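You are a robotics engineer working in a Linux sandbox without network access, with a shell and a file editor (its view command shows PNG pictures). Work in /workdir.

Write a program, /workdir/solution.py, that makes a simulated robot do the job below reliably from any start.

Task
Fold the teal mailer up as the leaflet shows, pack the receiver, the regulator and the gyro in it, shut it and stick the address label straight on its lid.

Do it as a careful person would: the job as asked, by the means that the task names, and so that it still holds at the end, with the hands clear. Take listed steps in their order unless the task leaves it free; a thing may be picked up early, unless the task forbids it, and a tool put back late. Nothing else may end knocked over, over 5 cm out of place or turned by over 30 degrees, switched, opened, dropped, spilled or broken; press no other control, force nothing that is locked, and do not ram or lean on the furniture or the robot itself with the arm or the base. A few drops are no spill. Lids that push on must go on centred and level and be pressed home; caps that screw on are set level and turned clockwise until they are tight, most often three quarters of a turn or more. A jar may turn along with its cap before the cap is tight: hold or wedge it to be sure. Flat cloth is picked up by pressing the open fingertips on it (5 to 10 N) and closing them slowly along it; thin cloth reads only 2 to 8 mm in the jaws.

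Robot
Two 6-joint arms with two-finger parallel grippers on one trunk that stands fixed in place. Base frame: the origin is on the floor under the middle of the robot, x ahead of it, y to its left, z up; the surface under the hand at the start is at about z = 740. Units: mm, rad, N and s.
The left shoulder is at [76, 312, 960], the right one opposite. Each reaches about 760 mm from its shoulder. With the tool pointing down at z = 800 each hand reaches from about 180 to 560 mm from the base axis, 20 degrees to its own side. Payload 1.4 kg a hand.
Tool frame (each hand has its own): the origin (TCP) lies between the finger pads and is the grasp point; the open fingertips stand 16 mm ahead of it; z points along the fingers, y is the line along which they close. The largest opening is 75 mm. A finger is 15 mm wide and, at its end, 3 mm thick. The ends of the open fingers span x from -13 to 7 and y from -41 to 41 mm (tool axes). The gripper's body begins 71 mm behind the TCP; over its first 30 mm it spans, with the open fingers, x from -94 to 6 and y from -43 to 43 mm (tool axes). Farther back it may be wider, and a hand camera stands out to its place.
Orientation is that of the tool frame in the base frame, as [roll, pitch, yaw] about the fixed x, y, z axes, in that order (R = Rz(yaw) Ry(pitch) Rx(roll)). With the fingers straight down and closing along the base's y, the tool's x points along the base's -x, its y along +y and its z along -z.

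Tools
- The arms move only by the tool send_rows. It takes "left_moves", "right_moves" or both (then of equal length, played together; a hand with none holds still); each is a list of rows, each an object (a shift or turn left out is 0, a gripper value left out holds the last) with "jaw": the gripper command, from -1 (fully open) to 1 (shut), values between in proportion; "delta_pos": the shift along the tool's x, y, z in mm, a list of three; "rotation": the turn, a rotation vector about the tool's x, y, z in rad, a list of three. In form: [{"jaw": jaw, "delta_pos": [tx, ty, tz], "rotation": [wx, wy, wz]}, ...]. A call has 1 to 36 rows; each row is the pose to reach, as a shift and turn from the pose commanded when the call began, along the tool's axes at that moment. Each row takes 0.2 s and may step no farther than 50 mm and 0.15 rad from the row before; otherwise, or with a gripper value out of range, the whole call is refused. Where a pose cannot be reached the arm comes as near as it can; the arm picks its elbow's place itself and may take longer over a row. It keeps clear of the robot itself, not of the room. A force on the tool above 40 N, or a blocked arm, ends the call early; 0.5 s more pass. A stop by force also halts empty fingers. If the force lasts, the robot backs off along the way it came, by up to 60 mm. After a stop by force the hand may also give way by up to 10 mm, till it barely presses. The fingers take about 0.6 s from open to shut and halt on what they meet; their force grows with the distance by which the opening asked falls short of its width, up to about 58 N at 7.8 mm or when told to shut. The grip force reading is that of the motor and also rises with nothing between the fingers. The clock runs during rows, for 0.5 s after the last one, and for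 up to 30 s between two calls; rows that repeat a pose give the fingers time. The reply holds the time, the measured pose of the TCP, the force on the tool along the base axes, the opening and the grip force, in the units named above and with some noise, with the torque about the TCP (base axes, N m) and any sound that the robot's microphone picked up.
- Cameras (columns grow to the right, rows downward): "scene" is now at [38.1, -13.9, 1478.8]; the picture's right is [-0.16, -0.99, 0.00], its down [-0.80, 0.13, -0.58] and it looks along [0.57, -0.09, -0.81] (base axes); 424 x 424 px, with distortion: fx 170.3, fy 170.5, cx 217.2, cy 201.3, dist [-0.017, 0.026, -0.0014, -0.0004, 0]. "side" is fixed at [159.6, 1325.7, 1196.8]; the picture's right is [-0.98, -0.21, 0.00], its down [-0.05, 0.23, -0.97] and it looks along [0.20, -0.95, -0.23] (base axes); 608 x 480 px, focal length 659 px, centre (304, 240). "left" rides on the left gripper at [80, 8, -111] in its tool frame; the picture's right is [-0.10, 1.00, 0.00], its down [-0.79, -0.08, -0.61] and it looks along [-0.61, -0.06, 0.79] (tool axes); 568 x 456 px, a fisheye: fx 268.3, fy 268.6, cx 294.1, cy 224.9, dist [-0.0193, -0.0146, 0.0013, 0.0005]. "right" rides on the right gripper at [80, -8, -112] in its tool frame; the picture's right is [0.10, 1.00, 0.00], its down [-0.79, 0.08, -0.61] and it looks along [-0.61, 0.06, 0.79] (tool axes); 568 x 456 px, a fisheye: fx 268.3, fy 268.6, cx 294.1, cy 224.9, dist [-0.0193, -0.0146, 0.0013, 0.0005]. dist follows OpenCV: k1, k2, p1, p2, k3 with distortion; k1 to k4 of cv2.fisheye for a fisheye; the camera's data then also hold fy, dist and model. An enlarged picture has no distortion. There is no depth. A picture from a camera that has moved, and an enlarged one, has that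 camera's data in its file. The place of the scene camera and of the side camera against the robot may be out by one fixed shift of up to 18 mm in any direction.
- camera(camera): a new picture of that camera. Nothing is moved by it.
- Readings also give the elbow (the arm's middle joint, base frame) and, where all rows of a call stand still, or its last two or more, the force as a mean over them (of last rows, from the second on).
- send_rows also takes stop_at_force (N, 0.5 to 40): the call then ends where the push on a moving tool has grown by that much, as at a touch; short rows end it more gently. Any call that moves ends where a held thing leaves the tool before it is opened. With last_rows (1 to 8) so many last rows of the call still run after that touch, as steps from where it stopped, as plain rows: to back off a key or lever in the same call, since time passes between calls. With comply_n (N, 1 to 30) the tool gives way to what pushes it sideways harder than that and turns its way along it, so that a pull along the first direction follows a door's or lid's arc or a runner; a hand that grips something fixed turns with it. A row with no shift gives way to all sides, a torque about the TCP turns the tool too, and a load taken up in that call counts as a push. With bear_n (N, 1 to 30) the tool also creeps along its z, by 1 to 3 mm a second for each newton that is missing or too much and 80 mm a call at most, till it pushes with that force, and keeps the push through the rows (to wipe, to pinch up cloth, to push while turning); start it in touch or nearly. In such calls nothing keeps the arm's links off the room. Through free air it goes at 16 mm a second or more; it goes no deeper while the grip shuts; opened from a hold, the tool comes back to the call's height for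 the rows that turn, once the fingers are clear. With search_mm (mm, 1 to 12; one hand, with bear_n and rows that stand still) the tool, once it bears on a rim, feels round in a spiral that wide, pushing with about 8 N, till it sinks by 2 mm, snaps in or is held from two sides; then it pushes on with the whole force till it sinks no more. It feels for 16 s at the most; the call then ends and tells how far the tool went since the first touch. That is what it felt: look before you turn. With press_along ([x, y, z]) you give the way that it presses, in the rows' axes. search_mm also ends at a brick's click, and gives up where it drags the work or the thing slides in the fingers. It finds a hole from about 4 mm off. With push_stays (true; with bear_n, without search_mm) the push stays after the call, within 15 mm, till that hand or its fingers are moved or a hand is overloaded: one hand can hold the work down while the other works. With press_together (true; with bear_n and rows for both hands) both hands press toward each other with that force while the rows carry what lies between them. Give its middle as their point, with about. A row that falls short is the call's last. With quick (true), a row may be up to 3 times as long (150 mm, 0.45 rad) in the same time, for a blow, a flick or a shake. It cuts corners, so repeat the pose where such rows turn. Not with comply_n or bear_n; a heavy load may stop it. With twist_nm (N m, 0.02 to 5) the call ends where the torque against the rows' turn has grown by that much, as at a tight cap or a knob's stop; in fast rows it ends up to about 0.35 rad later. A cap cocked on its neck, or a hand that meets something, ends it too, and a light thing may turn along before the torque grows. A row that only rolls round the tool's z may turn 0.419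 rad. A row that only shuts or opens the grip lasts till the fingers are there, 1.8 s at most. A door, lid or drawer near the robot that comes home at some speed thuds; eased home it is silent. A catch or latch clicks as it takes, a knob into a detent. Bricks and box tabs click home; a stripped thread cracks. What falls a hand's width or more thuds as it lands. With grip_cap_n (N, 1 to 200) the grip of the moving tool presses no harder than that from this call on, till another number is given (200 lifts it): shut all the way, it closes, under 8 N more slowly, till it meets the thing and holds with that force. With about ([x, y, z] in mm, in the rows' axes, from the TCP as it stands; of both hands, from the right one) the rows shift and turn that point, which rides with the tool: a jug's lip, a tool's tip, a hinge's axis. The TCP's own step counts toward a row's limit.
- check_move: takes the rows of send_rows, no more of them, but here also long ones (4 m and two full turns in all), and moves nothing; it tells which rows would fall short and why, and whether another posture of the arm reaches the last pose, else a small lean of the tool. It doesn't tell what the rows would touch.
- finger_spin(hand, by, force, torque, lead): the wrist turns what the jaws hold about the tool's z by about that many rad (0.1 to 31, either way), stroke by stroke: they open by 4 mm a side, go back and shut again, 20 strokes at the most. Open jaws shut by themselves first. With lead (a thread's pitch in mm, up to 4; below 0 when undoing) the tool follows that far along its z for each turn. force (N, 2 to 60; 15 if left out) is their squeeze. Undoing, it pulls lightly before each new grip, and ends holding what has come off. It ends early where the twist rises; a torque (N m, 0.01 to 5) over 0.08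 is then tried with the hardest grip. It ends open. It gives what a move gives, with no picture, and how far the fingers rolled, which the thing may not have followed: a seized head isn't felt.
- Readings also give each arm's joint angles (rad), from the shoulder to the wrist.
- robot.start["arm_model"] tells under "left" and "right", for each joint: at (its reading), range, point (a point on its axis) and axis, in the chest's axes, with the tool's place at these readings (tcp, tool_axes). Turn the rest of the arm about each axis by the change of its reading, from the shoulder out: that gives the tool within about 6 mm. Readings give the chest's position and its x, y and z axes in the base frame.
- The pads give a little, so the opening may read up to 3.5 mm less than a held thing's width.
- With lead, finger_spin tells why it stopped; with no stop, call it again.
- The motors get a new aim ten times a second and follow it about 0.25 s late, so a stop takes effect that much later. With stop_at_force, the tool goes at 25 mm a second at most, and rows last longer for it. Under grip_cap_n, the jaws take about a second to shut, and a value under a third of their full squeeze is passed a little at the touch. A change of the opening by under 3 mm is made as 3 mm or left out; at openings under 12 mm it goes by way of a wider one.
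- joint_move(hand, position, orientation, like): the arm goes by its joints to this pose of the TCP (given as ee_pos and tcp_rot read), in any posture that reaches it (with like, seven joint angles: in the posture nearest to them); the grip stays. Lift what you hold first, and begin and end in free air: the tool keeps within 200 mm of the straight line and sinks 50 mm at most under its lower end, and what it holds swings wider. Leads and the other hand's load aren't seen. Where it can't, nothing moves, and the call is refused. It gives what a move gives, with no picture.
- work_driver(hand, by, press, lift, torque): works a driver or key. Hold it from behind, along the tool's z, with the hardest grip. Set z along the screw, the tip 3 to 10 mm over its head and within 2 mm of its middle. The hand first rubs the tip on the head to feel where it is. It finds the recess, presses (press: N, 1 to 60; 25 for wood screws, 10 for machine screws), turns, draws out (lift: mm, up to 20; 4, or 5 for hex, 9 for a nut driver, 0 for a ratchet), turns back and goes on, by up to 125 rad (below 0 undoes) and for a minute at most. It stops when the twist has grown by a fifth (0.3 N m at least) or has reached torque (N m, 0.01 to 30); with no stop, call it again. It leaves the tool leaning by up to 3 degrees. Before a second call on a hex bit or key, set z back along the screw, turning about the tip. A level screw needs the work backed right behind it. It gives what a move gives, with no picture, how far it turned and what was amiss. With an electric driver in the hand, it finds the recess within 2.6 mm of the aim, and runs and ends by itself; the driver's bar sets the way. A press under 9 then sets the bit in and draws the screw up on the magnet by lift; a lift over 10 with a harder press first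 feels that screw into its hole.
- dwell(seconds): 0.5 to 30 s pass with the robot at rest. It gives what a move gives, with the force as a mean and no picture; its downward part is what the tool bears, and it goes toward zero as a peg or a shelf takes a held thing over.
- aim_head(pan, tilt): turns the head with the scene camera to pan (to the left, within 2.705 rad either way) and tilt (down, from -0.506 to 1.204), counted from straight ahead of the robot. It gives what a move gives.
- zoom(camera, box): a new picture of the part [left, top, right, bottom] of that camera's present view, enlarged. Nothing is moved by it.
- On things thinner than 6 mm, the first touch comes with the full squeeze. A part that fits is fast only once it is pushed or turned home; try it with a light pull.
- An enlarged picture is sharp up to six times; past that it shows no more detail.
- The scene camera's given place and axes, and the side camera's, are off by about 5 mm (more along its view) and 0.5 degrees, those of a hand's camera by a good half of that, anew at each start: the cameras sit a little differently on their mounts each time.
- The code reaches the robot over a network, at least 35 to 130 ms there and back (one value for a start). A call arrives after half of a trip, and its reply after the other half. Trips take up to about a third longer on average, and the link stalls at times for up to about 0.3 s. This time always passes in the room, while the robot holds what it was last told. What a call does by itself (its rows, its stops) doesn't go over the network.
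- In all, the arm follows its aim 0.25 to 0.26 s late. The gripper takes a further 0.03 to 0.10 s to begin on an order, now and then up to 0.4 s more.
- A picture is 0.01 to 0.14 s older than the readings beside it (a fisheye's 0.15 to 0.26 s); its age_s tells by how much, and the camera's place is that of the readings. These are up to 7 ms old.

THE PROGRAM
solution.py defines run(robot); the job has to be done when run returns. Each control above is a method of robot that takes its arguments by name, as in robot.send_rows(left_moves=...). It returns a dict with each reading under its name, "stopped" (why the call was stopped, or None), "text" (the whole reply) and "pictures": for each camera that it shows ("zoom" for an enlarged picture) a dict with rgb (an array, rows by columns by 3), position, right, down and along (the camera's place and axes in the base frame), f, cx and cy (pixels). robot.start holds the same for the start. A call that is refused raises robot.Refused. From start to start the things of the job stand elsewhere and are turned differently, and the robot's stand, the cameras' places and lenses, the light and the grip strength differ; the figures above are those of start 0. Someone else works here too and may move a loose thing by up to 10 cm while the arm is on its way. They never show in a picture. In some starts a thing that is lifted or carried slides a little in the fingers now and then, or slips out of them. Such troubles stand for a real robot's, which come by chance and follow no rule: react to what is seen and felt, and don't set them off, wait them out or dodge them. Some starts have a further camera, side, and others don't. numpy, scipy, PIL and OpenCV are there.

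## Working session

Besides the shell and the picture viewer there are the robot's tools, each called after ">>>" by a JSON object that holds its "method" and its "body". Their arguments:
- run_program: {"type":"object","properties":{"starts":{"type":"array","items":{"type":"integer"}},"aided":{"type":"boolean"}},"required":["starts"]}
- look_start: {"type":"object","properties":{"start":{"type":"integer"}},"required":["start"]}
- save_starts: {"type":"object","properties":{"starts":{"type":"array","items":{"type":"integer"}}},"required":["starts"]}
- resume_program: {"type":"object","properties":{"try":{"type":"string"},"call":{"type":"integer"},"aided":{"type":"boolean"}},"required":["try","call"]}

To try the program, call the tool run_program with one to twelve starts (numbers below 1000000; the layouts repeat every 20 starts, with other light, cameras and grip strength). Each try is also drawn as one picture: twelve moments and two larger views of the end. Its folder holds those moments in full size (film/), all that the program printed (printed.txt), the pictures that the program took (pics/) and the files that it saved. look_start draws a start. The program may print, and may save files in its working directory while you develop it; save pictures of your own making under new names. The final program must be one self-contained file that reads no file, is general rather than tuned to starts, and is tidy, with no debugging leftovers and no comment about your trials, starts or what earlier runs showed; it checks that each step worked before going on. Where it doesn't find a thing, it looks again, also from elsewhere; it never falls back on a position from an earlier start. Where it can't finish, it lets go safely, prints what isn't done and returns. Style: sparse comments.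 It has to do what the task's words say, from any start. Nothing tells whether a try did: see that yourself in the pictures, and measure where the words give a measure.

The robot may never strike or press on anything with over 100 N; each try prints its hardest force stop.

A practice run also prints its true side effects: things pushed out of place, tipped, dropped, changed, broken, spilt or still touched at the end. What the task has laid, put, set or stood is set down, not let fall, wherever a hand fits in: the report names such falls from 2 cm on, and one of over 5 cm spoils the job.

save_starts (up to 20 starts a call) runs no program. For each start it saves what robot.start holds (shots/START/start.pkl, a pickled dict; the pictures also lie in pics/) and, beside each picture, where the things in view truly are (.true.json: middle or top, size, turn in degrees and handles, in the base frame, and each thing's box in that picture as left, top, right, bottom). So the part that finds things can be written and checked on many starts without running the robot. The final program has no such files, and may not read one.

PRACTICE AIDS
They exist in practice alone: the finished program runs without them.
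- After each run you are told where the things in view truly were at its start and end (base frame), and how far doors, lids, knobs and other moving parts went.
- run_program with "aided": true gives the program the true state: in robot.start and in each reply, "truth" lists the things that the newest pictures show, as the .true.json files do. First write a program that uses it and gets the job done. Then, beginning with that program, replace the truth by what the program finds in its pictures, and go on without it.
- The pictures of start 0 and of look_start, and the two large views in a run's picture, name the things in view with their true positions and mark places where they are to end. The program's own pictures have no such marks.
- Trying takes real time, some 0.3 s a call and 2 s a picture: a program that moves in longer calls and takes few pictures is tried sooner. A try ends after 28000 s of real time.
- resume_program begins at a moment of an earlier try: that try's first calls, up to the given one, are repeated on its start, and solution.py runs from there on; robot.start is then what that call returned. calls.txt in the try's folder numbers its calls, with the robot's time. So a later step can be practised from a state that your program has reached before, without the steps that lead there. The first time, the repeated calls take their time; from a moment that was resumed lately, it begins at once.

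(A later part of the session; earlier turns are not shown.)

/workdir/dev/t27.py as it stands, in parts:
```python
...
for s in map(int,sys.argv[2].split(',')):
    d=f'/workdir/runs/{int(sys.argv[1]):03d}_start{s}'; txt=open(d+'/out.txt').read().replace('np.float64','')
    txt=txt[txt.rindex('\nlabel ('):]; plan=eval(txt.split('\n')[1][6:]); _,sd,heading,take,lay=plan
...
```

```bash
cd /workdir; cat dev/core.py; sed -n '/def on_label/,$p' dev/poses.py; cat dev/final.py
```

```text
from contextlib import suppress
from itertools import product

import numpy as np
import cv2
from scipy.ndimage import map_coordinates
from scipy.optimize import least_squares
from scipy.spatial import cKDTree
from scipy.spatial.transform import Rotation

HANDS = ('right', 'left')
SIGN = {'right': 1, 'left': -1}
TABLE = 740.0
TIP = np.array([0.0, 0.0, 16.0])


class Stuck(Exception):
    pass


def need(done, trouble):
    if not done:
        raise Stuck(trouble)


def V(*v):
    return np.array(v, float)


def unit(v):
    v = np.asarray(v, float)
    return v / np.linalg.norm(v, axis=-1, keepdims=True)


def rx(a):
    c, s = np.cos(a), np.sin(a)
    return np.array([[1, 0, 0], [0, c, -s], [0, s, c]])


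def ry(a):
    c, s = np.cos(a), np.sin(a)
    return np.array([[c, 0, s], [0, 1, 0], [-s, 0, c]])


def rz(a):
    c, s = np.cos(a), np.sin(a)
    return np.array([[c, -s, 0], [s, c, 0], [0, 0, 1]])


def turn(w):
    return cv2.Rodrigues(np.array(w, float))[0]


def turn_of(R):
    return Rotation.from_matrix(R).as_rotvec()


def ori(z, x):
    """The tool's axes, from where its fingers point and the side its camera is on."""
    z = unit(z)
    x = unit(np.asarray(x, float) - z * np.dot(x, z))
    return np.stack([x, np.cross(z, x), z], 1)


def cosd(a):
    return np.cos(np.radians(a))


def sind(a):
    return np.sin(np.radians(a))


# ---------------------------------------------------------------- arms

class Arm:
    """Kinematics of one arm, and the map between its readings and its true pose."""
    UPPER, FORE, BEND, WRIST, FLANGE = 264.0, 252.4, 0.24, 74.0, V(44, 0, 166.3)
    LOW = V(-2.583, -1.535, 0.30, -1.535, 0.035, -2.059)
    HIGH = V(3.019, 2.059, 3.054, 1.535, 3.106, 2.059)
    FRICTION = np.radians([0.2, 0.7, 0.42, 0.28, 0.42, 0.38])
    STIFF = V(80, 80, 80, 11, 11, 11) * 1000
    BODY = V((-84, -33, -73), (-84, 33, -73), (-4, -33, -73), (-4, 33, -73), (-44, 0, -125), (87, 0, -120))
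    RADII = V(17, 17, 17, 17, 30, 29, 45, 40, 36)
    # joint offsets, base shift, base tilt, camera shift, camera turn
    SPREAD = np.r_[[0.04] * 6, [4.0] * 3, [0.006] * 3, [3.0] * 3, [0.004] * 3]

    def __init__(self, hand):
        self.hand, self.sign = hand, SIGN[hand]
        self.root = V(60, -300 * self.sign, 960)
        self.cal = np.zeros(18)
        self.slack = np.zeros(6)
        self.trim = np.zeros(6)
        self.push = np.zeros(3)
        self.sent = self.goal = self.drive = self.q = None

    def fk(self, q, links=False):
        R = rz(self.sign * q[0])
        shoulder = self.root + R[:, 0] * 20
        elbow = shoulder + R @ V(np.sin(q[1]), 0, np.cos(q[1])) * self.UPPER
        a = q[1] + q[2] - self.BEND
        wrist = elbow + R @ V(np.sin(a), 0, np.cos(a)) * self.FORE
        R = R @ ry(q[1] + q[2] + q[3])
        hub, motor = wrist + R[:, 2] * self.WRIST, R[:, 0]
        R = R @ rx(self.sign * (q[4] - np.pi / 2)) @ rz(self.sign * q[5])
        p = hub + R @ self.FLANGE
        return (p, R, shoulder, elbow, wrist, hub, motor) if links else (p, R)

    def ik(self, p, R):
        """Joint angles for a pose, and how far they stay from their ends (rad)."""
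        w = p - R @ self.FLANGE - self.root
        yaw = np.arctan2(w[1], w[0])
        Q = rz(-yaw) @ R
        pitch = np.arctan2(Q[0, 2], Q[2, 2]) % (2 * np.pi)
        Q = ry(-pitch) @ Q
        swing = np.arctan2(-Q[1, 2], Q[2, 2])
        Q = rx(-swing) @ Q
        u = np.hypot(w[0], w[1]) - 20 - self.WRIST * np.sin(pitch)
        v = w[2] - self.WRIST * np.cos(pitch)
        c = (u * u + v * v - self.UPPER ** 2 - self.FORE ** 2) / (2 * self.UPPER * self.FORE)
        e = np.arccos(np.clip(c, -1, 1))
        lift = np.arctan2(u, v) - np.arctan2(self.FORE * np.sin(e), self.UPPER + self.FORE * np.cos(e))
        q = V(self.sign * yaw, lift, e + self.BEND, pitch - lift - e - self.BEND,
              np.pi / 2 + self.sign * swing, self.sign * np.arctan2(Q[1, 0], Q[0, 0]))
        return q, min((q - self.LOW).min(), (self.HIGH - q).min()) - max(c - 1, 0) * 2

    def give(self, q, force, moment=(0, 0, 0), at=TIP):
        """How far the joints yield to a load on the tool."""
        p, R, shoulder, elbow, wrist, hub, motor = self.fk(q, True)
        across = rz(self.sign * q[0])[:, 1]
        axes = np.array([V(0, 0, self.sign), across, across, across, motor * self.sign, R[:, 2] * self.sign])
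        levers = np.cross(axes, p + R @ at - np.array([self.root, shoulder, elbow, wrist, hub, hub]))
        return (levers @ force + axes @ moment) / self.STIFF

    def ease(self, tip, R):
        """The least of a pose's joint margins (degrees), spare reach and room to the trunk and the other shoulder (mm)."""
        q, margin = self.solve(tip - R @ TIP, R)
        p, R, shoulder, _, wrist, hub, motor = self.fk(q, True)
        balls = np.vstack([p + self.BODY @ R.T, wrist, hub, hub - 75 * motor])
        room = np.linalg.norm(np.maximum(np.abs(balls - (0, 0, 830)) - (160, 450, 30), 0), axis=1) - self.RADII
        room = np.minimum(room, np.linalg.norm((balls - self.root * (1, -1, 1))[:, :2], axis=1) - self.RADII - 50)
        return min(room.min() + 8, np.degrees(margin), 0.7 * (self.UPPER + self.FORE - np.linalg.norm(wrist - shoulder)))

    def true(self, q, cal=None):
        cal = self.cal if cal is None else cal
        p, R = self.fk(q + cal[:6])
        B = turn(cal[9:12])
        return self.root + cal[6:9] + B @ (p - self.root), B @ R

    def eye(self, q, cal=None):
        """The pose that the tool seems to have, to go by its camera."""
        cal = self.cal if cal is None else cal
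        p, R = self.true(q, cal)
        return p + R @ cal[12:15], R @ turn(cal[15:])

    def solve(self, p, R):
        """The readings at which the tool truly has this pose."""
        B = turn(self.cal[9:12])
        q, _ = self.ik(self.root + B.T @ (p - self.root - self.cal[6:9]), B.T @ R)
        q = q - self.cal[:6]
        return q, min((q - self.LOW).min(), (self.HIGH - q).min())


def project(cam, P):
    d = (np.asarray(P, float) - cam['p']) @ cam['R']
    x, y, z = d[..., 0], d[..., 1], d[..., 2]
    k = cam['dist']
    if cam['fisheye']:
        r = np.hypot(x, y) + 1e-9
        t = np.arctan2(r, z)
        s = np.minimum(t, 1.5) ** 2
        t = t * (1 + s * (k[0] + s * (k[1] + s * (k[2] + s * k[3]))))
        x, y = x * t / r, y * t / r
    else:
        z = np.maximum(z, 1e-3)
        x, y = x / z, y / z
        if k is not None:
            s = np.minimum(x * x + y * y, 4)
            g = 1 + s * (k[0] + s * (k[1] + s * k[4]))
            x, y = (x * g + 2 * k[2] * x * y + k[3] * (s + 2 * x * x),
                    y * g + k[2] * (s + 2 * y * y) + 2 * k[3] * x * y)
    return np.stack([cam['cx'] + cam['f'] * x, cam['cy'] + cam['fy'] * y], -1)


def camera_of(pic):
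    R = Rotation.from_matrix(np.stack([pic['right'], pic['down'], pic['along']], 1)).as_matrix()
    return dict(rgb=np.asarray(pic['rgb']), p=V(*pic['position']), R=R, f=pic['f'], fy=pic.get('fy', pic['f']),
                cx=pic['cx'], cy=pic['cy'], dist=pic.get('dist'), fisheye=pic.get('model') == 'fisheye')


class Motion:
    """Moves both hands along paths of true poses."""

    def __init__(self, robot):
        self.robot, self.clicks = robot, 0
        self.arm = {h: Arm(h) for h in HANDS}
        self.note(robot.start)
        for h in HANDS:
            self.resync(h)

    def note(self, reply):
        if 'left_ee_pos' in reply:
            self.reply = reply
            self.clicks += sum(line.count('click') for line in reply['text'].splitlines() if line.startswith('heard'))
            for h, arm in self.arm.items():
                arm.read = (V(*reply[h + '_ee_pos']), Rotation.from_euler('xyz', reply[h + '_tcp_rot']).as_matrix())
                arm.q = arm.ik(*arm.read)[0]
        return reply

    def call(self, name, **args):
        try:
            return self.note(getattr(self.robot, name)(**args))
        except self.robot.Refused as refusal:
            for h in HANDS:
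                self.recover(h)
            raise Stuck(f'{name} was refused ({refusal})')

    def resync(self, h):
        arm = self.arm[h]
        arm.sent, arm.goal, arm.drive = arm.read, arm.q, arm.q
        arm.slack, arm.trim, arm.push = np.zeros(6), np.zeros(6), np.zeros(3)

    def recover(self, h):
        """After a row fell short, tells the commanded pose from the load on the motors."""
        arm = self.arm[h]
        arm.goal = arm.q
        arm.drive = arm.q - arm.give(arm.q, self.reply[h + '_force'], 1000 * V(*self.reply[h + '_moment']), 0 * TIP)
        arm.sent, arm.push = arm.fk(arm.drive), -V(*self.reply[h + '_force'])

    def pose(self, h):
        """True pose of the fingertips."""
        p, R = self.arm[h].true(self.arm[h].q)
        return p + R @ TIP, R

    def aim(self, h):
        p, R = self.arm[h].true(self.arm[h].goal)
        return p + R @ TIP, R

    def width(self, h):
        return self.reply[h + '_gripper_width']

    def move(self, paths, speed=200.0, rate=0.6, **extra):
        """paths: for each hand a list of (fingertip place, axes, jaw, force); None keeps a value."""
        at = {h: (*self.aim(h), self.arm[h].push) for h in paths}
        steps = {h: [] for h in paths}
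        for k in range(max(len(w) for w in paths.values())):
            legs, n = {}, 1
            for h, way in paths.items():
                p, R, jaw, F = (*way[min(k, len(way) - 1)], *[None] * 4)[:4]
                p, R, F = (old if new is None else np.asarray(new, float) for old, new in zip(at[h], (p, R, F)))
                spin = turn_of(at[h][1].T @ R)
                legs[h] = (p, R, F, spin, jaw)
                n = max(n, np.linalg.norm(p - at[h][0]) / (0.2 * speed), np.linalg.norm(spin) / (0.2 * rate),
                        np.linalg.norm(F - at[h][2]) / 2)
            n = int(np.ceil(n - 1e-6))
            for h, (p, R, F, spin, jaw) in legs.items():
                p0, R0, F0 = at[h]
                for t in np.arange(1, n + 1) / n:
                    Q = R0 @ turn(spin * t)
                    q, _ = self.arm[h].solve(p0 + (p - p0) * t - Q @ TIP, Q)
                    steps[h].append((q, jaw, F0 + (F - F0) * t))
                at[h] = (p, R, F)
        return self.play(steps, **extra)

    def route(self, h, p, R, n):
        """Joint angles on the way to a pose, raised where the fingertips would sink under the straight line."""
        arm, way = self.arm[h], []
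        for q, z in zip(np.linspace(arm.goal, arm.solve(p - R @ TIP, R)[0], n + 1), np.linspace(self.aim(h)[0][2], p[2], n + 1)):
            u, Q = arm.true(q)
            dip = z - (u + Q @ TIP)[2] - 5
            way.append(arm.solve(u + V(0, 0, dip), Q)[0] if dip > 0 else q)
        return way

    def travel(self, goals):
        """Goes by the joints, through free air, to these poses (fingertip place, axes, jaw)."""
        n = 1
        for h, (p, R, _) in goals.items():
            way = [self.arm[h].fk(q) for q in self.route(h, p, R, 20)]
            for (p0, R0), (p1, R1) in zip(way, way[1:]):
                n = max(n, 20 * np.linalg.norm(p1 - p0) / 40, 20 * np.linalg.norm(turn_of(R0.T @ R1)) / 0.11)
        n = int(np.ceil(n)) + 1
        return self.play({h: [(q, jaw, np.zeros(3)) for q in self.route(h, p, R, n)[1:]] for h, (p, R, jaw) in goals.items()})

    def settle(self, *hands):
        """Takes up the sag of arms that stand in free air."""
        for h in hands:
            arm = self.arm[h]
            arm.trim = np.clip(arm.trim + 0.7 * (arm.goal - arm.q), -0.02, 0.02)

    def drives(self, h, seq):
        """Joint commands that make up for friction and give the force asked at the fingertips."""
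        arm = self.arm[h]
        out = [(arm.ik(*arm.sent)[0], None)]
        for q, jaw, force in seq:
            drive = q + arm.give(q, force)
            arm.slack = np.clip(arm.slack + (drive - arm.drive) / 0.004, -1, 1)
            arm.goal, arm.drive, arm.push = q, drive, force
            out.append((np.clip(drive + arm.slack * arm.FRICTION + arm.trim, arm.LOW + 0.003, arm.HIGH - 0.003), jaw))
        return out

    def play(self, steps, **extra):
        drives = {h: self.drives(h, seq) for h, seq in steps.items()}
        poses = {h: [] for h in steps}
        for k in range(1, len(next(iter(drives.values())))):
            ends = [(self.arm[h].fk(d[k - 1][0]), self.arm[h].fk(d[k][0])) for h, d in drives.items()]
            n = 1 + int(max(max(np.linalg.norm(p1 - p0) / 46, np.linalg.norm(turn_of(R0.T @ R1)) / 0.14)
                            for (p0, R0), (p1, R1) in ends))
            for h, d in drives.items():
                poses[h] += [(*self.arm[h].fk(q), d[k][1]) for q in np.linspace(d[k - 1][0], d[k][0], n + 1)[1:]]
        for first in range(0, len(next(iter(poses.values()))), 36):
            args = {}
            for h, seq in poses.items():
                p0, R0 = self.arm[h].sent
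                args[h + '_moves'] = [{'delta_pos': (R0.T @ (p - p0)).tolist(), 'rotation': turn_of(R0.T @ R).tolist(),
                                       **({} if jaw is None else {'jaw': float(jaw)})} for p, R, jaw in seq[first:first + 36]]
                self.arm[h].sent = seq[first:first + 36][-1][:2]
            reply = self.call('send_rows', **args, **extra)
            if reply['stopped']:
                for h in HANDS:
                    self.resync(h)
                return False
            if 'hand out of reach' in reply['text']:
                for h in steps:
                    self.recover(h)
                return False
        return True


def on_label(heading, dip, twist, lift=0):
    """The hand that pinches the label's near corner, in the label's frame. At lift = 1 only the far corner is down."""
    A, B = rx(-np.radians(dip)), ry(-np.radians(twist))
    sheet = ry(-np.radians(twist + 8) * lift) @ (V(52.5, 0, 0) + rx(-np.radians(dip + 2) * lift) @ V(0, -45, 0))
    tip = V(-42.5, 35, 0) + sheet + B @ (V(21, 0, 0) + A @ V(0, -12, 0))
    return tip, B @ A @ rz(np.radians(heading)) @ ori((0, 1, 0), (-1, 0, 0))


def to_label(heading, dip, twist):
    """The fingertips' way to that pinch: beside the label, astride it, and shut; and the hand's axes."""
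    tip, R = on_label(heading, dip, twist)
    low = V(*tip[:2], 1.5)
    return low - 32 * unit(R[:, 2] * V(1, 1, 0)), low, tip, R




def run(robot):
    job = Job(robot)
    plan = job.plan()
    for k, (_, step) in enumerate(plan):
        try:
            step()
        except Exception as trouble:
            with suppress(Stuck):
                job.withdraw()
            print(f'Stopped: {trouble}. Not done:', ', '.join(name for name, _ in plan[k:]))
            return
    print('The mailer is folded, packed, shut and labelled.')
```

```bash
cd /workdir; grep -n "SAG\|PEEL\|^LABEL\|UPRIGHT =" dev/poses.py dev/box.py | head; ls runs/114_start87/pics | tail -30; sed -n '345,358p' runs/114_start87/calls.txt | cut -c1-200; sed -n '1,200p' dev/eyes.py
```

```text
dev/poses.py:12:LABEL, LABEL_Z, ON_LID = block(85, 70, 0.2), TABLE + 75, V(0, -3, 65)
dev/poses.py:13:UPRIGHT = range(-140, -39, 5)
dev/poses.py:14:SAG = {1: 2 * UP, -1: 9 * UP}  # how much lower than it reads a hand hangs at the feeder
dev/poses.py:16:PEEL = V((-1, 0, 7), (-3, -1, 14), (-6, -2, 24), (-10, -4, 38), (-10, -15, 60))
439_zoom.json
439_zoom.png
441_zoom.json
441_zoom.png
442_zoom.json
442_zoom.png
443_zoom.json
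443_zoom.png
448_left.json
448_left.png
452_zoom.json
452_zoom.png
454_zoom.json
454_zoom.png
457_zoom.json
457_zoom.png
459_zoom.json
459_zoom.png
462_zoom.json
462_zoom.png
465_zoom.json
465_zoom.png
469_zoom.json
469_zoom.png
477_zoom.json
477_zoom.png
480_zoom.json
480_zoom.png
481_zoom.json
481_zoom.png
345 717.8 s zoom
346 720.3 s send_rows
347 726.5 s send_rows
348 727.2 s send_rows
349 728.2 s dwell
350 728.3 s camera
351 729.6 s send_rows
352 730.9 s send_rows
353 740.6 s send_rows
354 740.6 s zoom
355 744.2 s send_rows
356 744.2 s zoom
357 745.2 s send_rows
358 748.4 s send_rows
# ---------------------------------------------------------------- hands and eyes

VIEWS = [((140, -30, 190), (0, 0.6, -125)), ((140, 100, 190), (-1.6, 0.2, -160)), ((140, 40, 150), (-1.6, 0.6, -90)),
         ((80, 40, 150), (-1.6, 0.6, 15)), ((80, 100, 120), (-1, -0.15, 15)), ((140, 100, 45), (0, 0.2, -55)),
         ((140, -30, 45), (0, -0.15, -55)), ((110, 30, 45), (-0.3, 0.55, -90))]


class Eyes(Motion):
    """Keeps track of the mailer (O, M, angles) and moves the hands in its frame."""

    def __init__(self, robot):
        super().__init__(robot)
        self.O, self.M, self.angles = V(400, 0, TABLE), SQUARE, {}
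        self.head, self.scene, self.mount = np.zeros(6), None, {}
        for h, arm in self.arm.items():
            cam, (p, R) = camera_of(robot.start['pictures'][h]), arm.read
            self.mount[h] = R.T @ (cam['p'] - p), R.T @ cam['R']

    def hands(self, s):
        return HANDS[::s]

    def world(self, s, point):
        p, R, jaw, F = (*point, None, None, None)[:4]
        M = self.M * V(s, 1, 1)
        return (None if p is None else self.O + M @ V(*p), None if R is None else M @ R * V(1, s, 1), jaw,
                None if F is None else M @ V(*F))

    def go(self, s, work=None, hold=None, speed=180.0, rate=0.65, **extra):
        paths = {h: [self.world(s, w) for w in (way if isinstance(way, list) else [way])]
                 for h, way in zip(self.hands(s), (work, hold)) if way is not None}
        return self.unhindered(self.move(paths, speed, rate, **extra))

    def fly(self, s, work=None, hold=None):
        goals = {h: self.world(s, w)[:3] for h, w in zip(self.hands(s), (work, hold)) if w is not None}
        return self.unhindered(self.travel(goals))

    def unhindered(self, done):
        stop = self.reply['stopped']
        need(not stop or 'left the tool' in stop, 'a hand ran into something')
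        return done

    def pair(self, spot, p, R):
        """Both hands go to mirrored poses about a spot on the table."""
        self.travel({h: (spot + SQUARE @ (V(s, 1, 1) * p), SQUARE * V(s, 1, 1) @ R * V(1, s, 1), SHUT) for h, s in SIGN.items()})

    def park(self):
        self.pair(V(400, 0, TABLE), (400, -170, 210), lean(0, 0, -125))

    def tip(self, s, k=0):
        """Where the working (k = 0) or the holding hand's fingertips are meant to be."""
        return V(s, 1, 1) * (self.M.T @ (self.aim(self.hands(s)[k])[0] - self.O))

    def felt(self, s, k=0):
        """Where they are."""
        return V(s, 1, 1) * (self.M.T @ (self.pose(self.hands(s)[k])[0] - self.O))

    def pinches(self, s, k=0):
        return 1.2 < self.width(self.hands(s)[k]) < 8

    def wait(self, seconds):
        self.call('dwell', seconds=seconds)

    def hand_view(self, h):
        cam = camera_of(self.call('camera', camera=h)['pictures'][h])
        p, R = self.arm[h].eye(self.arm[h].q)
        return sort_colours({**cam, 'p': p + R @ self.mount[h][0], 'R': R @ self.mount[h][1]})

    def scene_view(self, centre=None, half=None):
        """The head's whole picture, or an enlarged one of the place around a point."""
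        if centre is None:
            cam = camera_of(self.call('camera', camera='scene')['pictures']['scene'])
            self.scene = {**cam, 'rgb': None, 'size': cam['rgb'].shape[1::-1]}
        else:
            half = min(half * self.scene['f'] / np.linalg.norm(centre - self.scene['p']), min(self.scene['size']) / 2 - 1)
            u = np.clip(project(self.scene, centre), half, V(*self.scene['size']) - half)
            cam = camera_of(self.call('zoom', camera='scene', box=np.r_[u - half, u + half].tolist())['pictures']['zoom'])
        return sort_colours({**cam, 'p': cam['p'] + self.head[:3], 'R': turn(self.head[3:]) @ cam['R']})

    def fit_flat(self, cam):
        O, M = self.O, self.M
        x, _, agree, share = fit(cam, 'teal', lambda x: mailer(O + V(*x[:2], 0), rz(x[2]) @ M, {}), (15, 15, 0.1), 14)
        return (O + V(*x[:2], 0), rz(x[2]) @ M) if agree > 100 and share > 0.8 else None

    def find_blank(self):
        cam = self.scene_view()
        self.O, self.M = V(380, 0, TABLE), SQUARE
        shift, spin, _ = search(cam, 'teal', mailer(self.O, self.M, {}), self.O, 280, range(-180, 180, 4), 5)
        self.O, self.M = self.O + shift, rz(spin) @ self.M
        cam = self.scene_view(self.O + 80 * self.M[:, 1], 330)
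        found = self.fit_flat(cam)
        if found:
            self.O, self.M = found
            return cam

    def gauge(self, h, first):
        """Where a hand stands against the flat blank, by its camera, and how sure that is."""
        cam, arm, blank = self.hand_view(h), self.arm[h], mailer(self.O, self.M, {})
        p, R = arm.eye(arm.q)
        x, doubt, agree, share = fit(cam, 'teal', lambda x: [p + x[:3] + (P - p) @ turn(x[3:]).T for P in blank],
                                     [12] * 3 + [0.06] * 3, 36 if first else 24)
        if not (agree > 100 and share > 0.8): print(h, x[:3], np.degrees(x[3:]), agree, round(share, 2), np.sqrt(np.diag(doubt))[:3])  #D
        if agree > 100 and share > 0.8:
            back = self.M.T @ turn(-x[3:])
            weight = np.linalg.cholesky(np.linalg.inv(doubt + np.diag([0.7 ** 2] * 3 + [0.003 ** 2] * 3))).T
            return h, arm.q, self.M.T @ (p - self.O) - back @ x[:3], back @ R, weight

    def adjust(self, views, O, M):
        """Fits both arms' errors and the blank's place to all that the hands saw. Gives the worst misfit."""
        spread = np.r_[Arm.SPREAD, Arm.SPREAD, 15, 15, 0.03]
        cals = lambda x: dict(zip(HANDS, x[:36].reshape(2, 18)))

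        def misfit(x):
            out, cal, origin, axes = [x / spread], cals(x), O + V(*x[36:38], 0), rz(x[38]) @ M
            for h, q, p, R, weight in views:
                at_p, at_R = self.arm[h].eye(q, cal[h])
                out.append(weight @ np.r_[origin + axes @ p - at_p, turn_of(axes @ R @ at_R.T)])
            return np.concatenate(out)
        best = least_squares(misfit, np.zeros(39), x_scale=spread, max_nfev=5)
        for h, cal in cals(best.x).items():
            self.arm[h].cal = cal
        self.O, self.M = O + V(*best.x[36:38], 0), rz(best.x[38]) @ M
        return np.abs(best.fun[39:]).max()

    def calibrate(self):
        """Learns the true places of both hands and of the head's camera from the flat blank."""
        self.head = np.zeros(6)
        self.park()
        overview = self.find_blank()
        if not overview:
            return False
        O, M, views = self.O, self.M, []
        spot = V(np.clip(O[0] + 50, 340, 420), np.clip(O[1], -45, 45), TABLE)
        for k, (p, R) in enumerate(VIEWS):
            self.pair(spot, p, lean(*R))
            self.wait(0.5)
            views += filter(None, [self.gauge(h, k < 2) for h in HANDS])
            worst = self.adjust(views, O, M)
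        if worst > 5 or min(sum(v[0] == h for v in views) for h in HANDS) < len(VIEWS) - 2:
            return False
        blank, eye = mailer(self.O, self.M, {}), overview['p']
        x, _, agree, share = fit(overview, 'teal', lambda x: [eye + (P - eye - x[:3]) @ turn(x[3:]) for P in blank],
                                 [10] * 3 + [0.01] * 3, 26)
        self.head = x
        print('head', x[:3], np.degrees(x[3:]), agree, share, 'worst', worst)  #D
        return agree > 100 and share > 0.8

    def locate(self, *creases):
        """Finds the mailer anew, with the angles of these creases, and tells how far it had moved."""
        def model(x):
            return mailer(O + V(*x[:2], 0), rz(x[2]) @ M, {**self.angles, **angles(x)})

        def angles(x):
            return {name: self.angles.get(name, 0) + a for name, a in zip(creases, x[3:])}
        best = 0
        for look in ('near', 'wide', *HANDS):
            O, M = self.O, self.M
            if look == 'wide':
                shift, spin, _ = search(self.scene_view(O, 420), 'teal', mailer(O, M, self.angles), O, 130, range(-45, 46, 3), 4)
                O, M = O + shift, rz(spin) @ M
            cam = self.hand_view(look) if look in HANDS else self.scene_view(O + M @ V(0, 70, 30), 290)
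            x, _, agree, share = fit(cam, 'teal', model, (10, 10, 0.06, *[10] * len(creases)), 18)
            print('  locate', look, x[:2], np.degrees(x[2]).round(1), {k: round(a) for k, a in angles(x).items()}, agree, round(share, 2))  #D
            if agree > 50 and share > best:
                best, found = share, (O + V(*x[:2], 0), rz(x[2]) @ M, {**self.angles, **angles(x)})
            if best > 0.75:
                break
        need(best > 0.64, 'the mailer is not in sight')
        moved = np.linalg.norm(found[0] - self.O) + 200 * np.linalg.norm(turn_of(found[1] @ self.M.T))
        self.O, self.M, self.angles = found
        return moved

    def survey(self):
        """Notes which parts of the table other things take up."""
        cam = self.scene_view(V(400, 0, TABLE), 540)
        self.edge = min(P[..., 0].min() for P in mailer(self.O, self.M, {}))
        grid = np.stack(np.meshgrid(np.arange(self.edge + 10, 800, 5), np.arange(-520, 520, 5), TABLE), -1)[:, :, 0]
        taken = ~among(sample(cam['kinds'], project(cam, grid)), 'table', 'teal')
        self.taken = grid[cv2.morphologyEx(np.uint8(taken), cv2.MORPH_OPEN, np.ones((3, 3), np.uint8)) > 0]

    def make_room(self):
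        """Notes the free table's bounds to the right and left, and where the mailer can be folded and shut."""
        x, y, _ = self.taken.T
        beside, ahead = y[np.abs(x - 400) < 80], x[(np.abs(y - self.O[1]) < 90) & (x > self.O[0])]
        self.right = beside[beside < self.O[1] - 80].max(initial=-480)
        self.left = beside[beside > self.O[1] + 80].min(initial=480)
        self.depth = np.clip(ahead.min(initial=800) - 215, 370, 400)
        self.berth = V(370, max(0, self.right + 300))
        print('corridor', self.right, self.left, self.depth)  #D

    def ease(self, s, work=(), hold=()):
        return [self.arm[h].ease(*self.world(s, w)[:2]) for h, way in zip(self.hands(s), (work, hold)) for w in way]
```

```bash
cd /workdir; ls runs/114_start87/pics | grep -E 'left|right' | tail -8;  ls runs/114_start85/pics | grep -E 'left|right' | tail -6; f=$(ls runs/114_start87/pics/*left.png | tail -3 | xargs -n1 basename | sed 's#^#pics/#'); ./mont runs/114_start87 3 568 $f
```

```text
388_right.json
388_right.png
398_left.json
398_left.png
423_left.json
423_left.png
448_left.json
448_left.png
382_right.json
382_right.png
391_right.json
391_right.png
415_right.json
415_right.png
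(1704, 456) 3
```

View /workdir/pics/a.png

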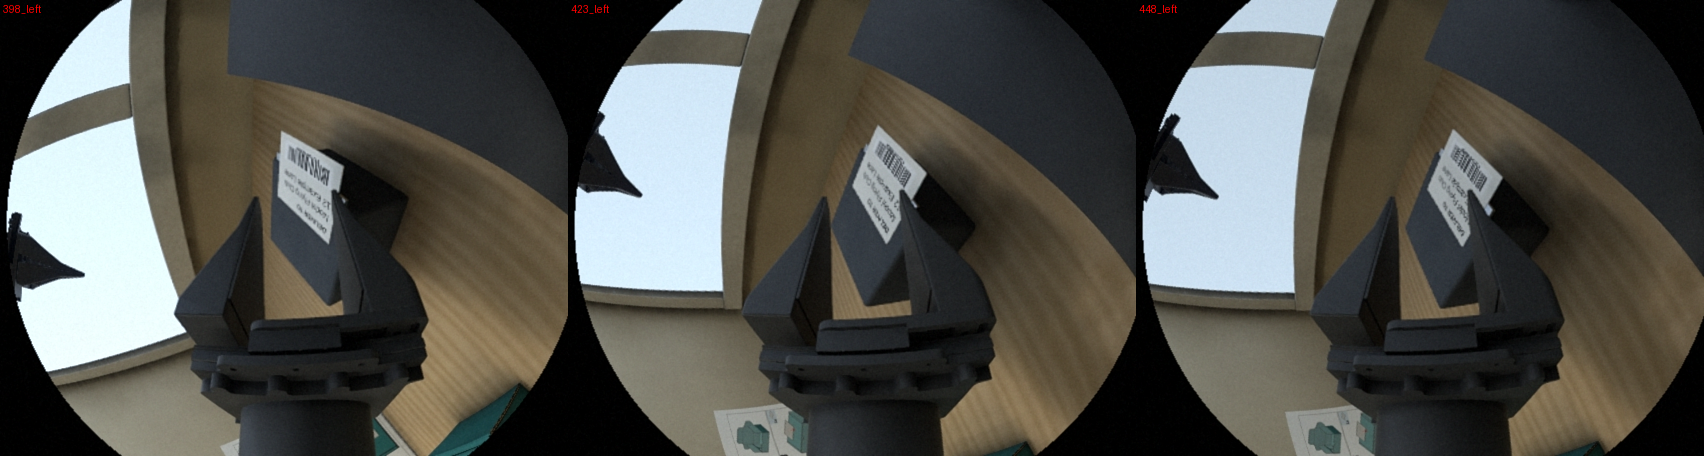

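```bash
cd /workdir; W=200 ./o 114 87 | sed -n '/^STAGE 5/,/^STAGE 6/p' | cut -c1-170; sed -n '444,521p' dev/steps.py
```

```text
STAGE 5
  spot green [340. 286. 744.] 40.0 0.27 0 0.0
  spot green [319.9 366.4 743.8] 36.7 0.33 13 0.5
  spot green [296.5 347.6 743.2] 36.8 0.8 61 0.97
  spot blue [336. 282. 744.] 40.0 0.3 0 0.0
  spot blue [336. 282. 744.] 40.0 0.3 0 0.0
  spot blue [248.6 405.2 743.4] 44.6 0.81 58 1.0
  spot yellow [344.1 288.8 743.6] 45.6 0.73 49 0.84
  spot green [298.  350.4 736.3] 36.2 0.75 63 1.0
[206] ('grip', 17)  l 354,-79,1 d -1,2,0 F 0,-1,4 w34 box 8,1,1 -2
  locate near [0.1 0.1] -0.2 {} 225 0.95
[212] down  l 0,-3,9 d 0,2,-2 F 2,-1,6 w34 box 8,1,1 -2
  spot green [374.8  -1.  742.9] 0.2 0.72 50 0.88
  spot blue [248.7 409.3 735.9] 43.4 0.71 60 1.0
[223] ('grip', 3)  l 412,-126,3 d 0,-2,-3 F -1,1,7 w34 box 8,1,1 -2
  locate near [0.1 0.2] -0.1 {} 220 0.94
[228]  ! stopped in row 6 (left hand): the held thing left the tool; the commanded pose is now the measured one
[228] down  l 60,-13,99 d 0,0,0 F 0,-1,1 w21 box 8,1,1 -1
  spot blue [380.   -2.9 743. ] 0.0 0.33 0 0.0
  spot blue [380.   -2.9 743. ] 0.0 0.33 0 0.0
  spot blue [148.6 473.2 744. ] 100.0 0.31 0 0.0
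  spot blue [148.6 473.2 744. ] 100.0 0.31 0 0.0
  spot blue [418.7 205.6 743.6] -2.4 0.75 56 1.0
  spot blue [423.3 207.2 734.6] 177.5 0.63 54 1.0
[242] ('grip', 31)  l 208,44,-1 d -1,0,-1 F -2,0,2 w32 box 8,1,1 -1
  locate near [-0.2 -0. ] -0.0 {} 219 0.94
[248] down  l 47,-3,7 d 1,2,0 F 0,-2,6 w32 box 8,1,1 -1
  spot blue [383.2  45.5 742.7] -0.1 0.72 45 1.0
  spot yellow [344.5 297.3 736.7] 45.5 0.79 54 0.95
[259] ('grip', 31)  l 299,-33,3 d 0,-1,-2 F 0,-1,5 w30 box 9,1,1 -1
  locate near [ 0.4 -1.2] 0.3 {} 238 0.93
[265] down  l -47,-3,7 d -1,2,0 F 1,-3,5 w30 box 8,0,1 -2
  spot yellow [374.4 -50.2 742.5] -0.7 0.72 40 1.0
  locate near [ 0.1 -0.2] 0.1 {} 239 0.94
clock 532.9
MARK 270
STAGE 6
    def pick(self, name, p, P, blind):
        """Takes a part across its width, the fingers leaning as they have to in the box. Gives the side and the lean."""
        colour, size, _ = PARTS[name]
        s = -1 if p[1] > self.O[1] - 60 else 1
        h = self.hands(s)[0]

        def toll(flip, pitch, roll):
            R = P @ rz(np.radians(flip)) @ rx(np.radians(roll)) @ ry(-np.radians(pitch)) @ ori(-UP, (-1, 0, 0))
            ease = min(self.arm[h].ease(p + UP * z, R) for z in (0, 60))
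            return (abs(pitch - 31) / 7) ** 1.5 + (abs(roll) / 6) ** 1.5 + max(21 - ease, 0) ** 2 / 6, pitch, R.tolist()
        for _ in range(4):
            _, pitch, R = min(toll(*o) for o in product((0, 180), range(-11, 46, 7), range(-18, 19, 6)))
            self.move({h: [(self.aim(h)[0] * V(1, 1, 0) + UP * (TABLE + 110),)]})
            self.travel({h: (p + UP * 70, V(*R), jaw_for(size[1] + 26))})
            self.move({h: [(p + UP * 36,)]})
            self.settle(h)
            self.wait(0.5)
            found = self.spot(self.hand_view(h), colour, block(*size), p, 120, rise=7) or (blind and (p - 4 * UP, P))
            if not found:
                return None
            (p, P), before = found, (p, P)
            spin = (turn_of(P @ before[1].T)[2] + np.pi / 2) % np.pi - np.pi / 2
            if np.linalg.norm(p - before[0]) < 20 and abs(spin) < 0.2:
                break
        self.move({h: [(p + UP * 24, rz(spin) @ V(*R)), (p + UP * 4,)]}, speed=40)
        self.move({h: [at(jaw=SHUT)] + [at()] * 4}, grip_cap_n=15 if pitch > 15 else 8)
        self.st(s, ('grip', pitch))  #D
        if abs(self.width(h) - size[1]) < 5 and self.move({h: [(p + UP * 45,)]}, speed=100):
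            self.carrier = h
            return s, pitch
        self.move({h: [at(jaw=jaw_for(size[1] + 26)), at(), at(), (p + UP * 110,)]}, grip_cap_n=200)

    def put(self, name, s, pitch):
        _, size, x = PARTS[name]
        x, y = s * x, -1 if pitch > 15 else -6
        R, h = lean(x / 370, 0.6 if pitch > 15 else 0.5, -90), self.hands(s)[0]
        holds = lambda: self.width(h) > size[1] - 6
        if self.fly(s, at((270, -15, 60), R)) and self.go(s, [at((165, -20, 60)), at((150, -15, 100))]) and holds():
            self.locate()
            self.settle(h)
            if self.go(s, [at((x, -12, 100)), at((x, y, 60)), at((x, y, 26))], speed=100) and holds():
                self.go(s, [at((x, y, 7)), at(F=-3 * UP)], speed=18)
        self.st(s, 'down')  #D
        self.carrier = None
        self.go(s, [at(F=FREE), at(jaw=jaw_for(size[1] + 7)), at(), at()], grip_cap_n=200)
        tip = self.tip(s)
        self.go(s, [at(tip + UP * 23), at(V(tip[0], tip[1] - 11, max(tip[2] + 23, 100)))], speed=70)
        self.go(s, at(*ASIDE))

    def packed(self, p):
        return (np.abs(self.M.T @ (p - self.O)) < (72, 42, 20)).all()

    def pack(self, name, near):
        colour, size, x = PARTS[name]
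        found = near
        for attempt in range(5):
            held = found and self.pick(name, *found, attempt > 1)
            if held:
                self.put(name, *held)
                place = self.O + self.M @ V(x, 0, CARD)
                found = self.spot(self.scene_view(place, 140), colour, block(*size), place, 60)
                if found and self.packed(found[0]):
                    return
            self.park()
            found = self.seek(colour, block(*size), TABLE + 4, (found or near or [self.O])[0])
            need(found, f'the {name} is not in sight')
            if self.packed(found[0]):
                return
        raise Stuck(f'the {name} is not in the mailer')

    def pack_all(self):
        self.park()
        places = {name: self.seek(colour, block(*size), TABLE + 4, V(450, 300, 0)) for name, (colour, size, _) in PARTS.items()}
        for name, place in places.items():
            if not (place and self.packed(place[0])):
                self.pack(name, place)
        self.locate()
```

```bash
cd /workdir; W=200 ./o 114 95 | sed -n '/^STAGE 4/,/^STAGE 5/p' | cut -c1-190; sed -n '331,416p' dev/steps.py
```

```text
STAGE 4
  locate near [0.1 0.4] -0.1 {} 204 0.89
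[148] holds  r 236,-42,170 d -2,2,0 F 0,-1,-1 l -58,-60,35 d 2,2,3 F 0,-2,18 w3 box 1,4,2 -0 t1
[150] shifted  r 313,-40,170 d -2,2,0 F 0,-2,0 l -58,-61,35 d 2,3,3 F 3,0,18 w2 box 2,2,2 0 t1
  locate near [-1.3 -1.5] -0.3 {} 258 0.94
[151] located  r 311,-37,170 d -2,2,0 F 1,-2,0 box 0,3,2 0 t1
[154] back  r 58,48,34 d 0,-3,-1 F 1,-1,1 box -1,4,2 0 t1 Rbe=171
[155] free  r 157,11,81 d 0,4,4 F 0,0,-2 box -1,4,2 0 t1
[158] front  r 61,-40,30 d 0,9,1 F 3,-1,2 box -2,4,3 0 t1 Rfe=166 Rbe=99
[159] free  r 157,-35,84 d 1,0,0 F 0,1,-2 box -2,4,3 0 t1 Rfe=96
MARK 159
[161] under  r 219,-8,6 d -2,4,2 F 1,-1,0 l -57,-61,71 d 1,3,0 F 0,1,-1 w2 box -3,1,35 0
[162] down  r 212,-4,11 d 1,0,-2 F 2,-1,-1 l -59,-63,35 d 3,5,3 F -2,0,16 w2 box -3,2,2 1 Ri=5 Rt=6 Ro=9
[163] half  r 205,-1,30 d 1,-3,-2 F 1,0,-1 box -4,5,2 1 Ri=8 Rt=8 Ro=14 Rfe=96
[164] half  r 196,-1,48 d 1,-3,-2 F 2,1,-1 box -4,5,2 1 Ri=8 Rt=9 Ro=22 Rfe=96
[165] half  r 185,-1,63 d 0,-3,-1 F 2,0,-2 box -4,5,2 1 Ri=10 Rt=11 Ro=29 Rfe=96
[166] half  r 173,-1,78 d 0,-3,-2 F 1,-1,-1 box -4,5,2 1 Ri=10 Rt=11 Ro=37
[167] raised  r 83,0,93 d 1,-4,-2 F 3,-2,2 l -60,-60,35 d 3,5,3 F 0,0,17 w2 box -4,5,2 1 Ri=7 Rt=10 Ro=91 Rfe=96
[168] open  r 122,-4,84 d 2,-3,-3 F 0,0,1 w66 box -4,5,2 1 Ri=4 Rt=5 Rfe=96
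[169] rolling  r 98,-7,76 d 7,0,-2 F 4,0,2 w66 box -4,5,2 1 Rt=35 Ri=12 Ro=91 Rfe=96 Rbe=99
[170] rolling  r 91,-7,54 d 2,1,5 F 0,0,4 w66 box -4,5,2 1 Rt=98 Rfe=96 Ri=11 Rbe=99
[171] rolling  r 95,-9,29 d 1,3,4 F -1,0,3 w66 box -4,5,2 1 Rfe=93 Rt=99 Ri=52 Rbe=94
[174] shut  r 80,-6,24 d 10,-4,-4 F 3,-1,5 w20 box -4,5,1 1 Ri=72
[175] shut  r 80,-7,25 d 10,-3,-5 F 3,0,2 w18 box -4,5,2 1 Ri=83 Rt=84
[176] shut  r 80,-6,25 d 10,-4,-5 F 4,-2,3 w16 box -4,5,1 1 Rt=80
[177] shut  r 83,-5,26 d 7,-5,-6 F 0,-1,2 w10 box -4,5,2 1 Ri=109 Rt=70
[179] slid  r 85,-8,14 d 5,-2,-1 F -1,0,14 w10 box -4,5,1 1 Ri=110 Rt=69
[182] above  r 133,-11,77 d -1,1,1 F 2,-2,0 w40 box -3,5,2 1 Rt=77 Ri=102
[183] reroll  r 119,-11,50 d -3,1,3 F 1,0,1 w40 box -3,5,2 1 Rt=77 Ri=102
[184] reroll  r 111,-11,56 d -15,1,4 F 7,-3,5 w39 box -3,5,2 1 Rt=78 Ri=102
[185] reroll  r 110,-11,61 d -34,1,-9 F 10,-2,13 w39 box -3,5,1 1 Rt=78 Rfe=91 Ri=101 Rbe=91
[186]  ! heard: click, click
[186] reroll  r 115,-6,47 d -39,-4,-23 F 11,-4,23 w38 box -4,5,1 1 Rt=80 Rfe=91 Ri=100 Rbe=91
[189] shut  r 100,-3,32 d -10,-7,-12 F 3,0,3 box -4,5,2 1 Ri=99 Rt=80 Rfe=91
[192] let go  r 85,-7,78 d 1,-1,0 F -1,1,0 box -4,5,3 1 t2 Rt=80 Ri=99
[193] pressed  r 89,-13,61 d -3,7,5 F 0,0,24 box -4,5,1 1 Rt=81 Ri=99
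[194] let go  r 84,-8,76 d -2,0,2 F -1,0,-1 box -4,5,2 1 t1 Rt=81 Ri=99
[195] pressed  r 86,-12,62 d -4,6,4 F 0,-1,22 box -4,5,1 1
[199] shifted  r 175,-47,171 d -2,2,-1 F -1,0,0 l -58,-61,35 d 2,2,3 F 0,1,17 w2 box -1,5,3 1 t1
  locate near [-0.3  0.6] 0.3 {} 231 0.89
[202] located  r 175,-48,171 d -2,2,-1 F -1,2,0 box 0,4,1 1
clock 445.3
MARK 202
STAGE 5
    def roll_side(self, s):
        def bend(a, r, force, width=66):
            R = lean(np.interp(a, (45, 120), (-0.45, -0.05)), 0.58, -90)
            top = min(max(a - 13, 0.55 * a), 95)
            Q, t = fold({'outer+': 90, 'top+': top, 'inner+': a - top})['inner+']
            tip = Q @ V(INNER + r, -12, 0) + t - corner(R, Q[:, 2]) * V(0, 1, 1) - 1.5 * Q[:, 2] * V(1, 0, 0)
            force = force * blend(a, (20, 45, 90, 135), [(-1, 0, -0.25), (-0.8, 0, -0.6), (-0.2, 0, -1), (0.2, 0, -1)])
            return at(tip + R[:, 1] * np.sign(R[0, 1]) * width / 2, R, jaw_for(width), force)
        self.raise_side(s)
        self.go(s, bend(5, 22, 1.5), speed=80)
        self.st(s, 'open')  #D
        way = [bend(*w) for w in ((18, 22, 4.5), (32, 22, 7), (48, 22, 6), (66, 22, 5.5), (84, 23, 5.5), (102, 26, 6),
                                  (118, 29, 7), (135, 34, 5), (148, 40, 3.8))]
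        for part in (way[:3], way[3:6], way[6:]):
            if np.linalg.norm(self.tip(s) - self.felt(s)) > 22:
                return False
            self.go(s, part, [at(F=(-0.6 * w[3][0], 0, -15)) for w in part], speed=26)
            self.st(s, 'rolling')  #D
        return True

    def reroll_side(self, s):
        """Gets astride a side wall that has sprung open, and stands it up again."""
        if s < 0:
            self.stand_back(s)
        R = lean(-0.5, 0.58, -90)
        self.go(s, [at((150, -25, 120), R, jaw_for(40)), at((132, -10, 78))])
        self.st(s, 'above')  #D
        for way in (at((116, -10, 53)), at((96, -10, 60), lean(-0.3, 0.58, -90), F=(-1, 0, 0)),
                    at((76, -10, 52), ASTRIDE, F=(-2, 0, -2)), at((76, -10, 24), F=(-1, 0, -4))):
            self.go(s, way, speed=35)
            self.st(s, 'reroll')  #D
        return True

    def seat(self, s):
        """Squeezes the rolled wall shut, drags its tabs into the slots and presses them home."""
        self.go(s, at((90, -10, 20), ASTRIDE, F=FREE), at(F=-15 * UP), speed=40)
        self.go(s, at(jaw=jaw_for(35)))
        for _ in range(5):
            self.go(s, [at(jaw=jaw_for(24))] * 2 + [at(jaw=SHUT)] * 3)
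            self.st(s, 'shut')  #D
            if self.width(self.hands(s)[0]) < 12.5:
                break
        if self.clicks < 2:
            self.go(s, at(jaw=SHUT), grip_cap_n=9)
            self.go(s, [at(F=-14 * UP), at((90, -10, 13))] + [at()] * 3, speed=12)
            self.st(s, 'slid')  #D
        self.go(s, [at(F=FREE), at(jaw=jaw_for(35)), at(), at(), at((90, -28, 90))], grip_cap_n=200)
        if self.clicks:
            self.go(s, at((86, -15, 90), lean(-0.1, 0.45, -60), SHUT))
            for x in (86, 82):
                self.go(s, [at(F=FREE), at((x, -8, 78))])
                self.st(s, 'let go')  #D
                self.go(s, [at((x, -6, 66)), at(F=-22 * UP), at()], speed=15)
                self.st(s, 'pressed')  #D
            self.go(s, [at(F=FREE), at((92, -20, 95))])

    def close_side(self, s):
        """Folds in the ears of one side and rolls its wall over them till both tabs click."""
        self.hold_front(s)
        self.shift(s, self.depth, max(0, self.right + 360) if s > 0 else np.clip(0, self.right + 232, self.left - 270))
        self.angles['front'] = 87
        self.locate(*['back'] * (s < 0))
        self.st(s, 'located')  #D
        if 'front ear' + TAG[s] not in self.angles:
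            self.fold_ear(s, 'back')
            if s < 0:
                self.stand_back(s)
            self.fold_ear(s, 'front')
            self.angles.update({'front ear' + TAG[s]: 96, 'back ear' + TAG[s]: 92})
        self.mark()  #D
        self.clicks = 0
        for _ in range(3):
            if self.reroll_side(s) if 'inner' + TAG[s] in self.angles else self.roll_side(s):
                self.angles.update({'outer' + TAG[s]: 50, 'top' + TAG[s]: 45, 'inner' + TAG[s]: 65})
                self.seat(s)
            if self.clicks >= 2:
                break
            self.go(s, [at(F=FREE), at((100, -40, 160)), at((250, -30, 160))], at(F=-15 * UP))
        need(self.clicks >= 2, 'the tabs of a side wall did not click')
        self.angles.update(WALLS[s], front=89, back=89)
        self.go(s, at(*ASIDE))
        if s > 0:
            self.shift(s, self.depth, max(min(0, self.left - 290), self.right + 300))
        self.let_go(s)
        self.locate()
        self.st(1, 'located')  #D
```

```bash
cd /workdir; for d in runs/112_start* runs/114_start*; do grep -A1 -E '^\[[0-9]+\] label ' $d/out.txt | sed -E 's/ box.*//; s/np.float64//g' | grep -v '^--' | paste - - | awk -v d=${d#runs/} '{print d, $0}' | sed -E 's/ [lr] -?[0-9]+,-?[0-9]+,[12][0-9][0-9] d [^ ]+ F [^ ]+//; s/label \[[^]]*\]//' | cut -c1-130; done
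```

```text
112_start40 [326] label  l 28,-24,3 d 3,2,1 F 5,-4,1    -24.0 0 [815.0, 825.0]
112_start41 [321] label  l 40,-23,-3 d -10,2,7 F 7,-2,1    -11.0 0 [815.0, 816.0]
112_start41 [345] label  l 31,-21,3 d -1,-1,3 F 0,0,1    -11.0 0 [815.0, 826.0]
112_start43 [325] label  l 32,-19,4 d -2,-3,0 F 2,0,1    -28.0 0 [815.0, 825.0]
112_start44 [323] label  r 22,-20,17 d 2,1,-1 F 1,-1,0    -4.0 0 [815.0, 843.0]
112_start46 [341] label  l 26,-23,16 d 1,1,-6 F 0,-1,0    34.0 12 [815.0, 839.0]
112_start47 [327] label  l 25,-22,13 d 2,0,-3 F -1,0,0    0.0 4 [815.0, 835.0]
112_start49 [333] label  l 31,-20,3 d -1,-2,1 F 0,1,0    0.0 0 [815.0, 825.0]
112_start52 [335] label  l 28,-23,5 d 2,1,-1 F 0,-1,0    30.0 0 [815.0, 825.0]
112_start53 [336] label  l 30,-20,2 d 0,-2,2 F 1,-1,1    -24.0 0 [815.0, 825.0]
112_start54 [321] label  r 32,-21,11 d -4,0,-2 F 1,-3,0    11.0 1 [815.0, 832.0]
112_start55 [322] label  l 31,-23,8 d -3,1,1 F 2,-1,1    -11.0 0 [815.0, 831.0]
112_start56 [327] label  l 24,-21,26 d 5,0,-19 F 0,0,0    -22.0 20 [815.0, 850.0]
114_start80 [343] label  l 31,-26,-13 d -1,4,16 F 5,-5,1 w4    -25.0 0 [806.0, 816.0]
114_start84 [328] label  r 26,-17,14 d 0,0,0 F 1,1,0 w14    -4.0 0 [815.0, 837.0]
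114_start84 [371] label  r 23,-21,18 d 1,2,-2 F 1,-1,0    -4.0 0 [815.0, 843.0]
114_start85 [346] label  r 31,-20,20 d -6,0,-6 F 0,0,-1    19.0 0 [814.0, 816.0]
114_start85 [369] label  r 21,-25,15 d 4,5,-1 F -2,-3,2    19.0 0 [815.0, 840.0]
114_start87 [354] label  l 38,-23,-4 d -11,1,14 F 7,-1,2    -2.0 0 [815.0, 816.0]
114_start87 [378] label  l 30,-23,0 d 0,0,0 F -1,1,-2 w14    -2.0 0 [815.0, 819.0]
114_start87 [402] label  l 31,-25,2 d -3,4,8 F 3,-1,1 w4    -2.0 0 [815.0, 825.0]
114_start90 [327] label  r 27,-23,10 d 2,3,-2 F -1,-1,-1    -32.0 0 [815.0, 833.0]
114_start92 [352] label  l 29,-23,4 d 1,1,-1 F 3,0,1    30.0 0 [815.0, 824.0]
114_start93 [329] label  l 29,-20,3 d 1,-1,1 F 1,0,0    -31.0 0 [815.0, 825.0]
114_start94 [331] label  r 30,-22,10 d -2,1,-2 F 1,-2,0    6.0 0 [815.0, 832.0]
114_start95 [343] label  l 28,-25,9 d 1,3,-1 F 0,1,-1    -9.0 0 [815.0, 832.0]
114_start96 [334] label  l 26,-21,8 d 4,1,-1 F -2,2,0    -27.0 0 [815.0, 831.0]
114_start97 [353] label  r 35,-20,12 d -6,1,-2 F 0,-2,-1    0.0 0 [815.0, 835.0]
114_start99 [333] label  l 26,-21,9 d 1,-1,1 F 0,1,0    10.0 1 [815.0, 834.0]
```

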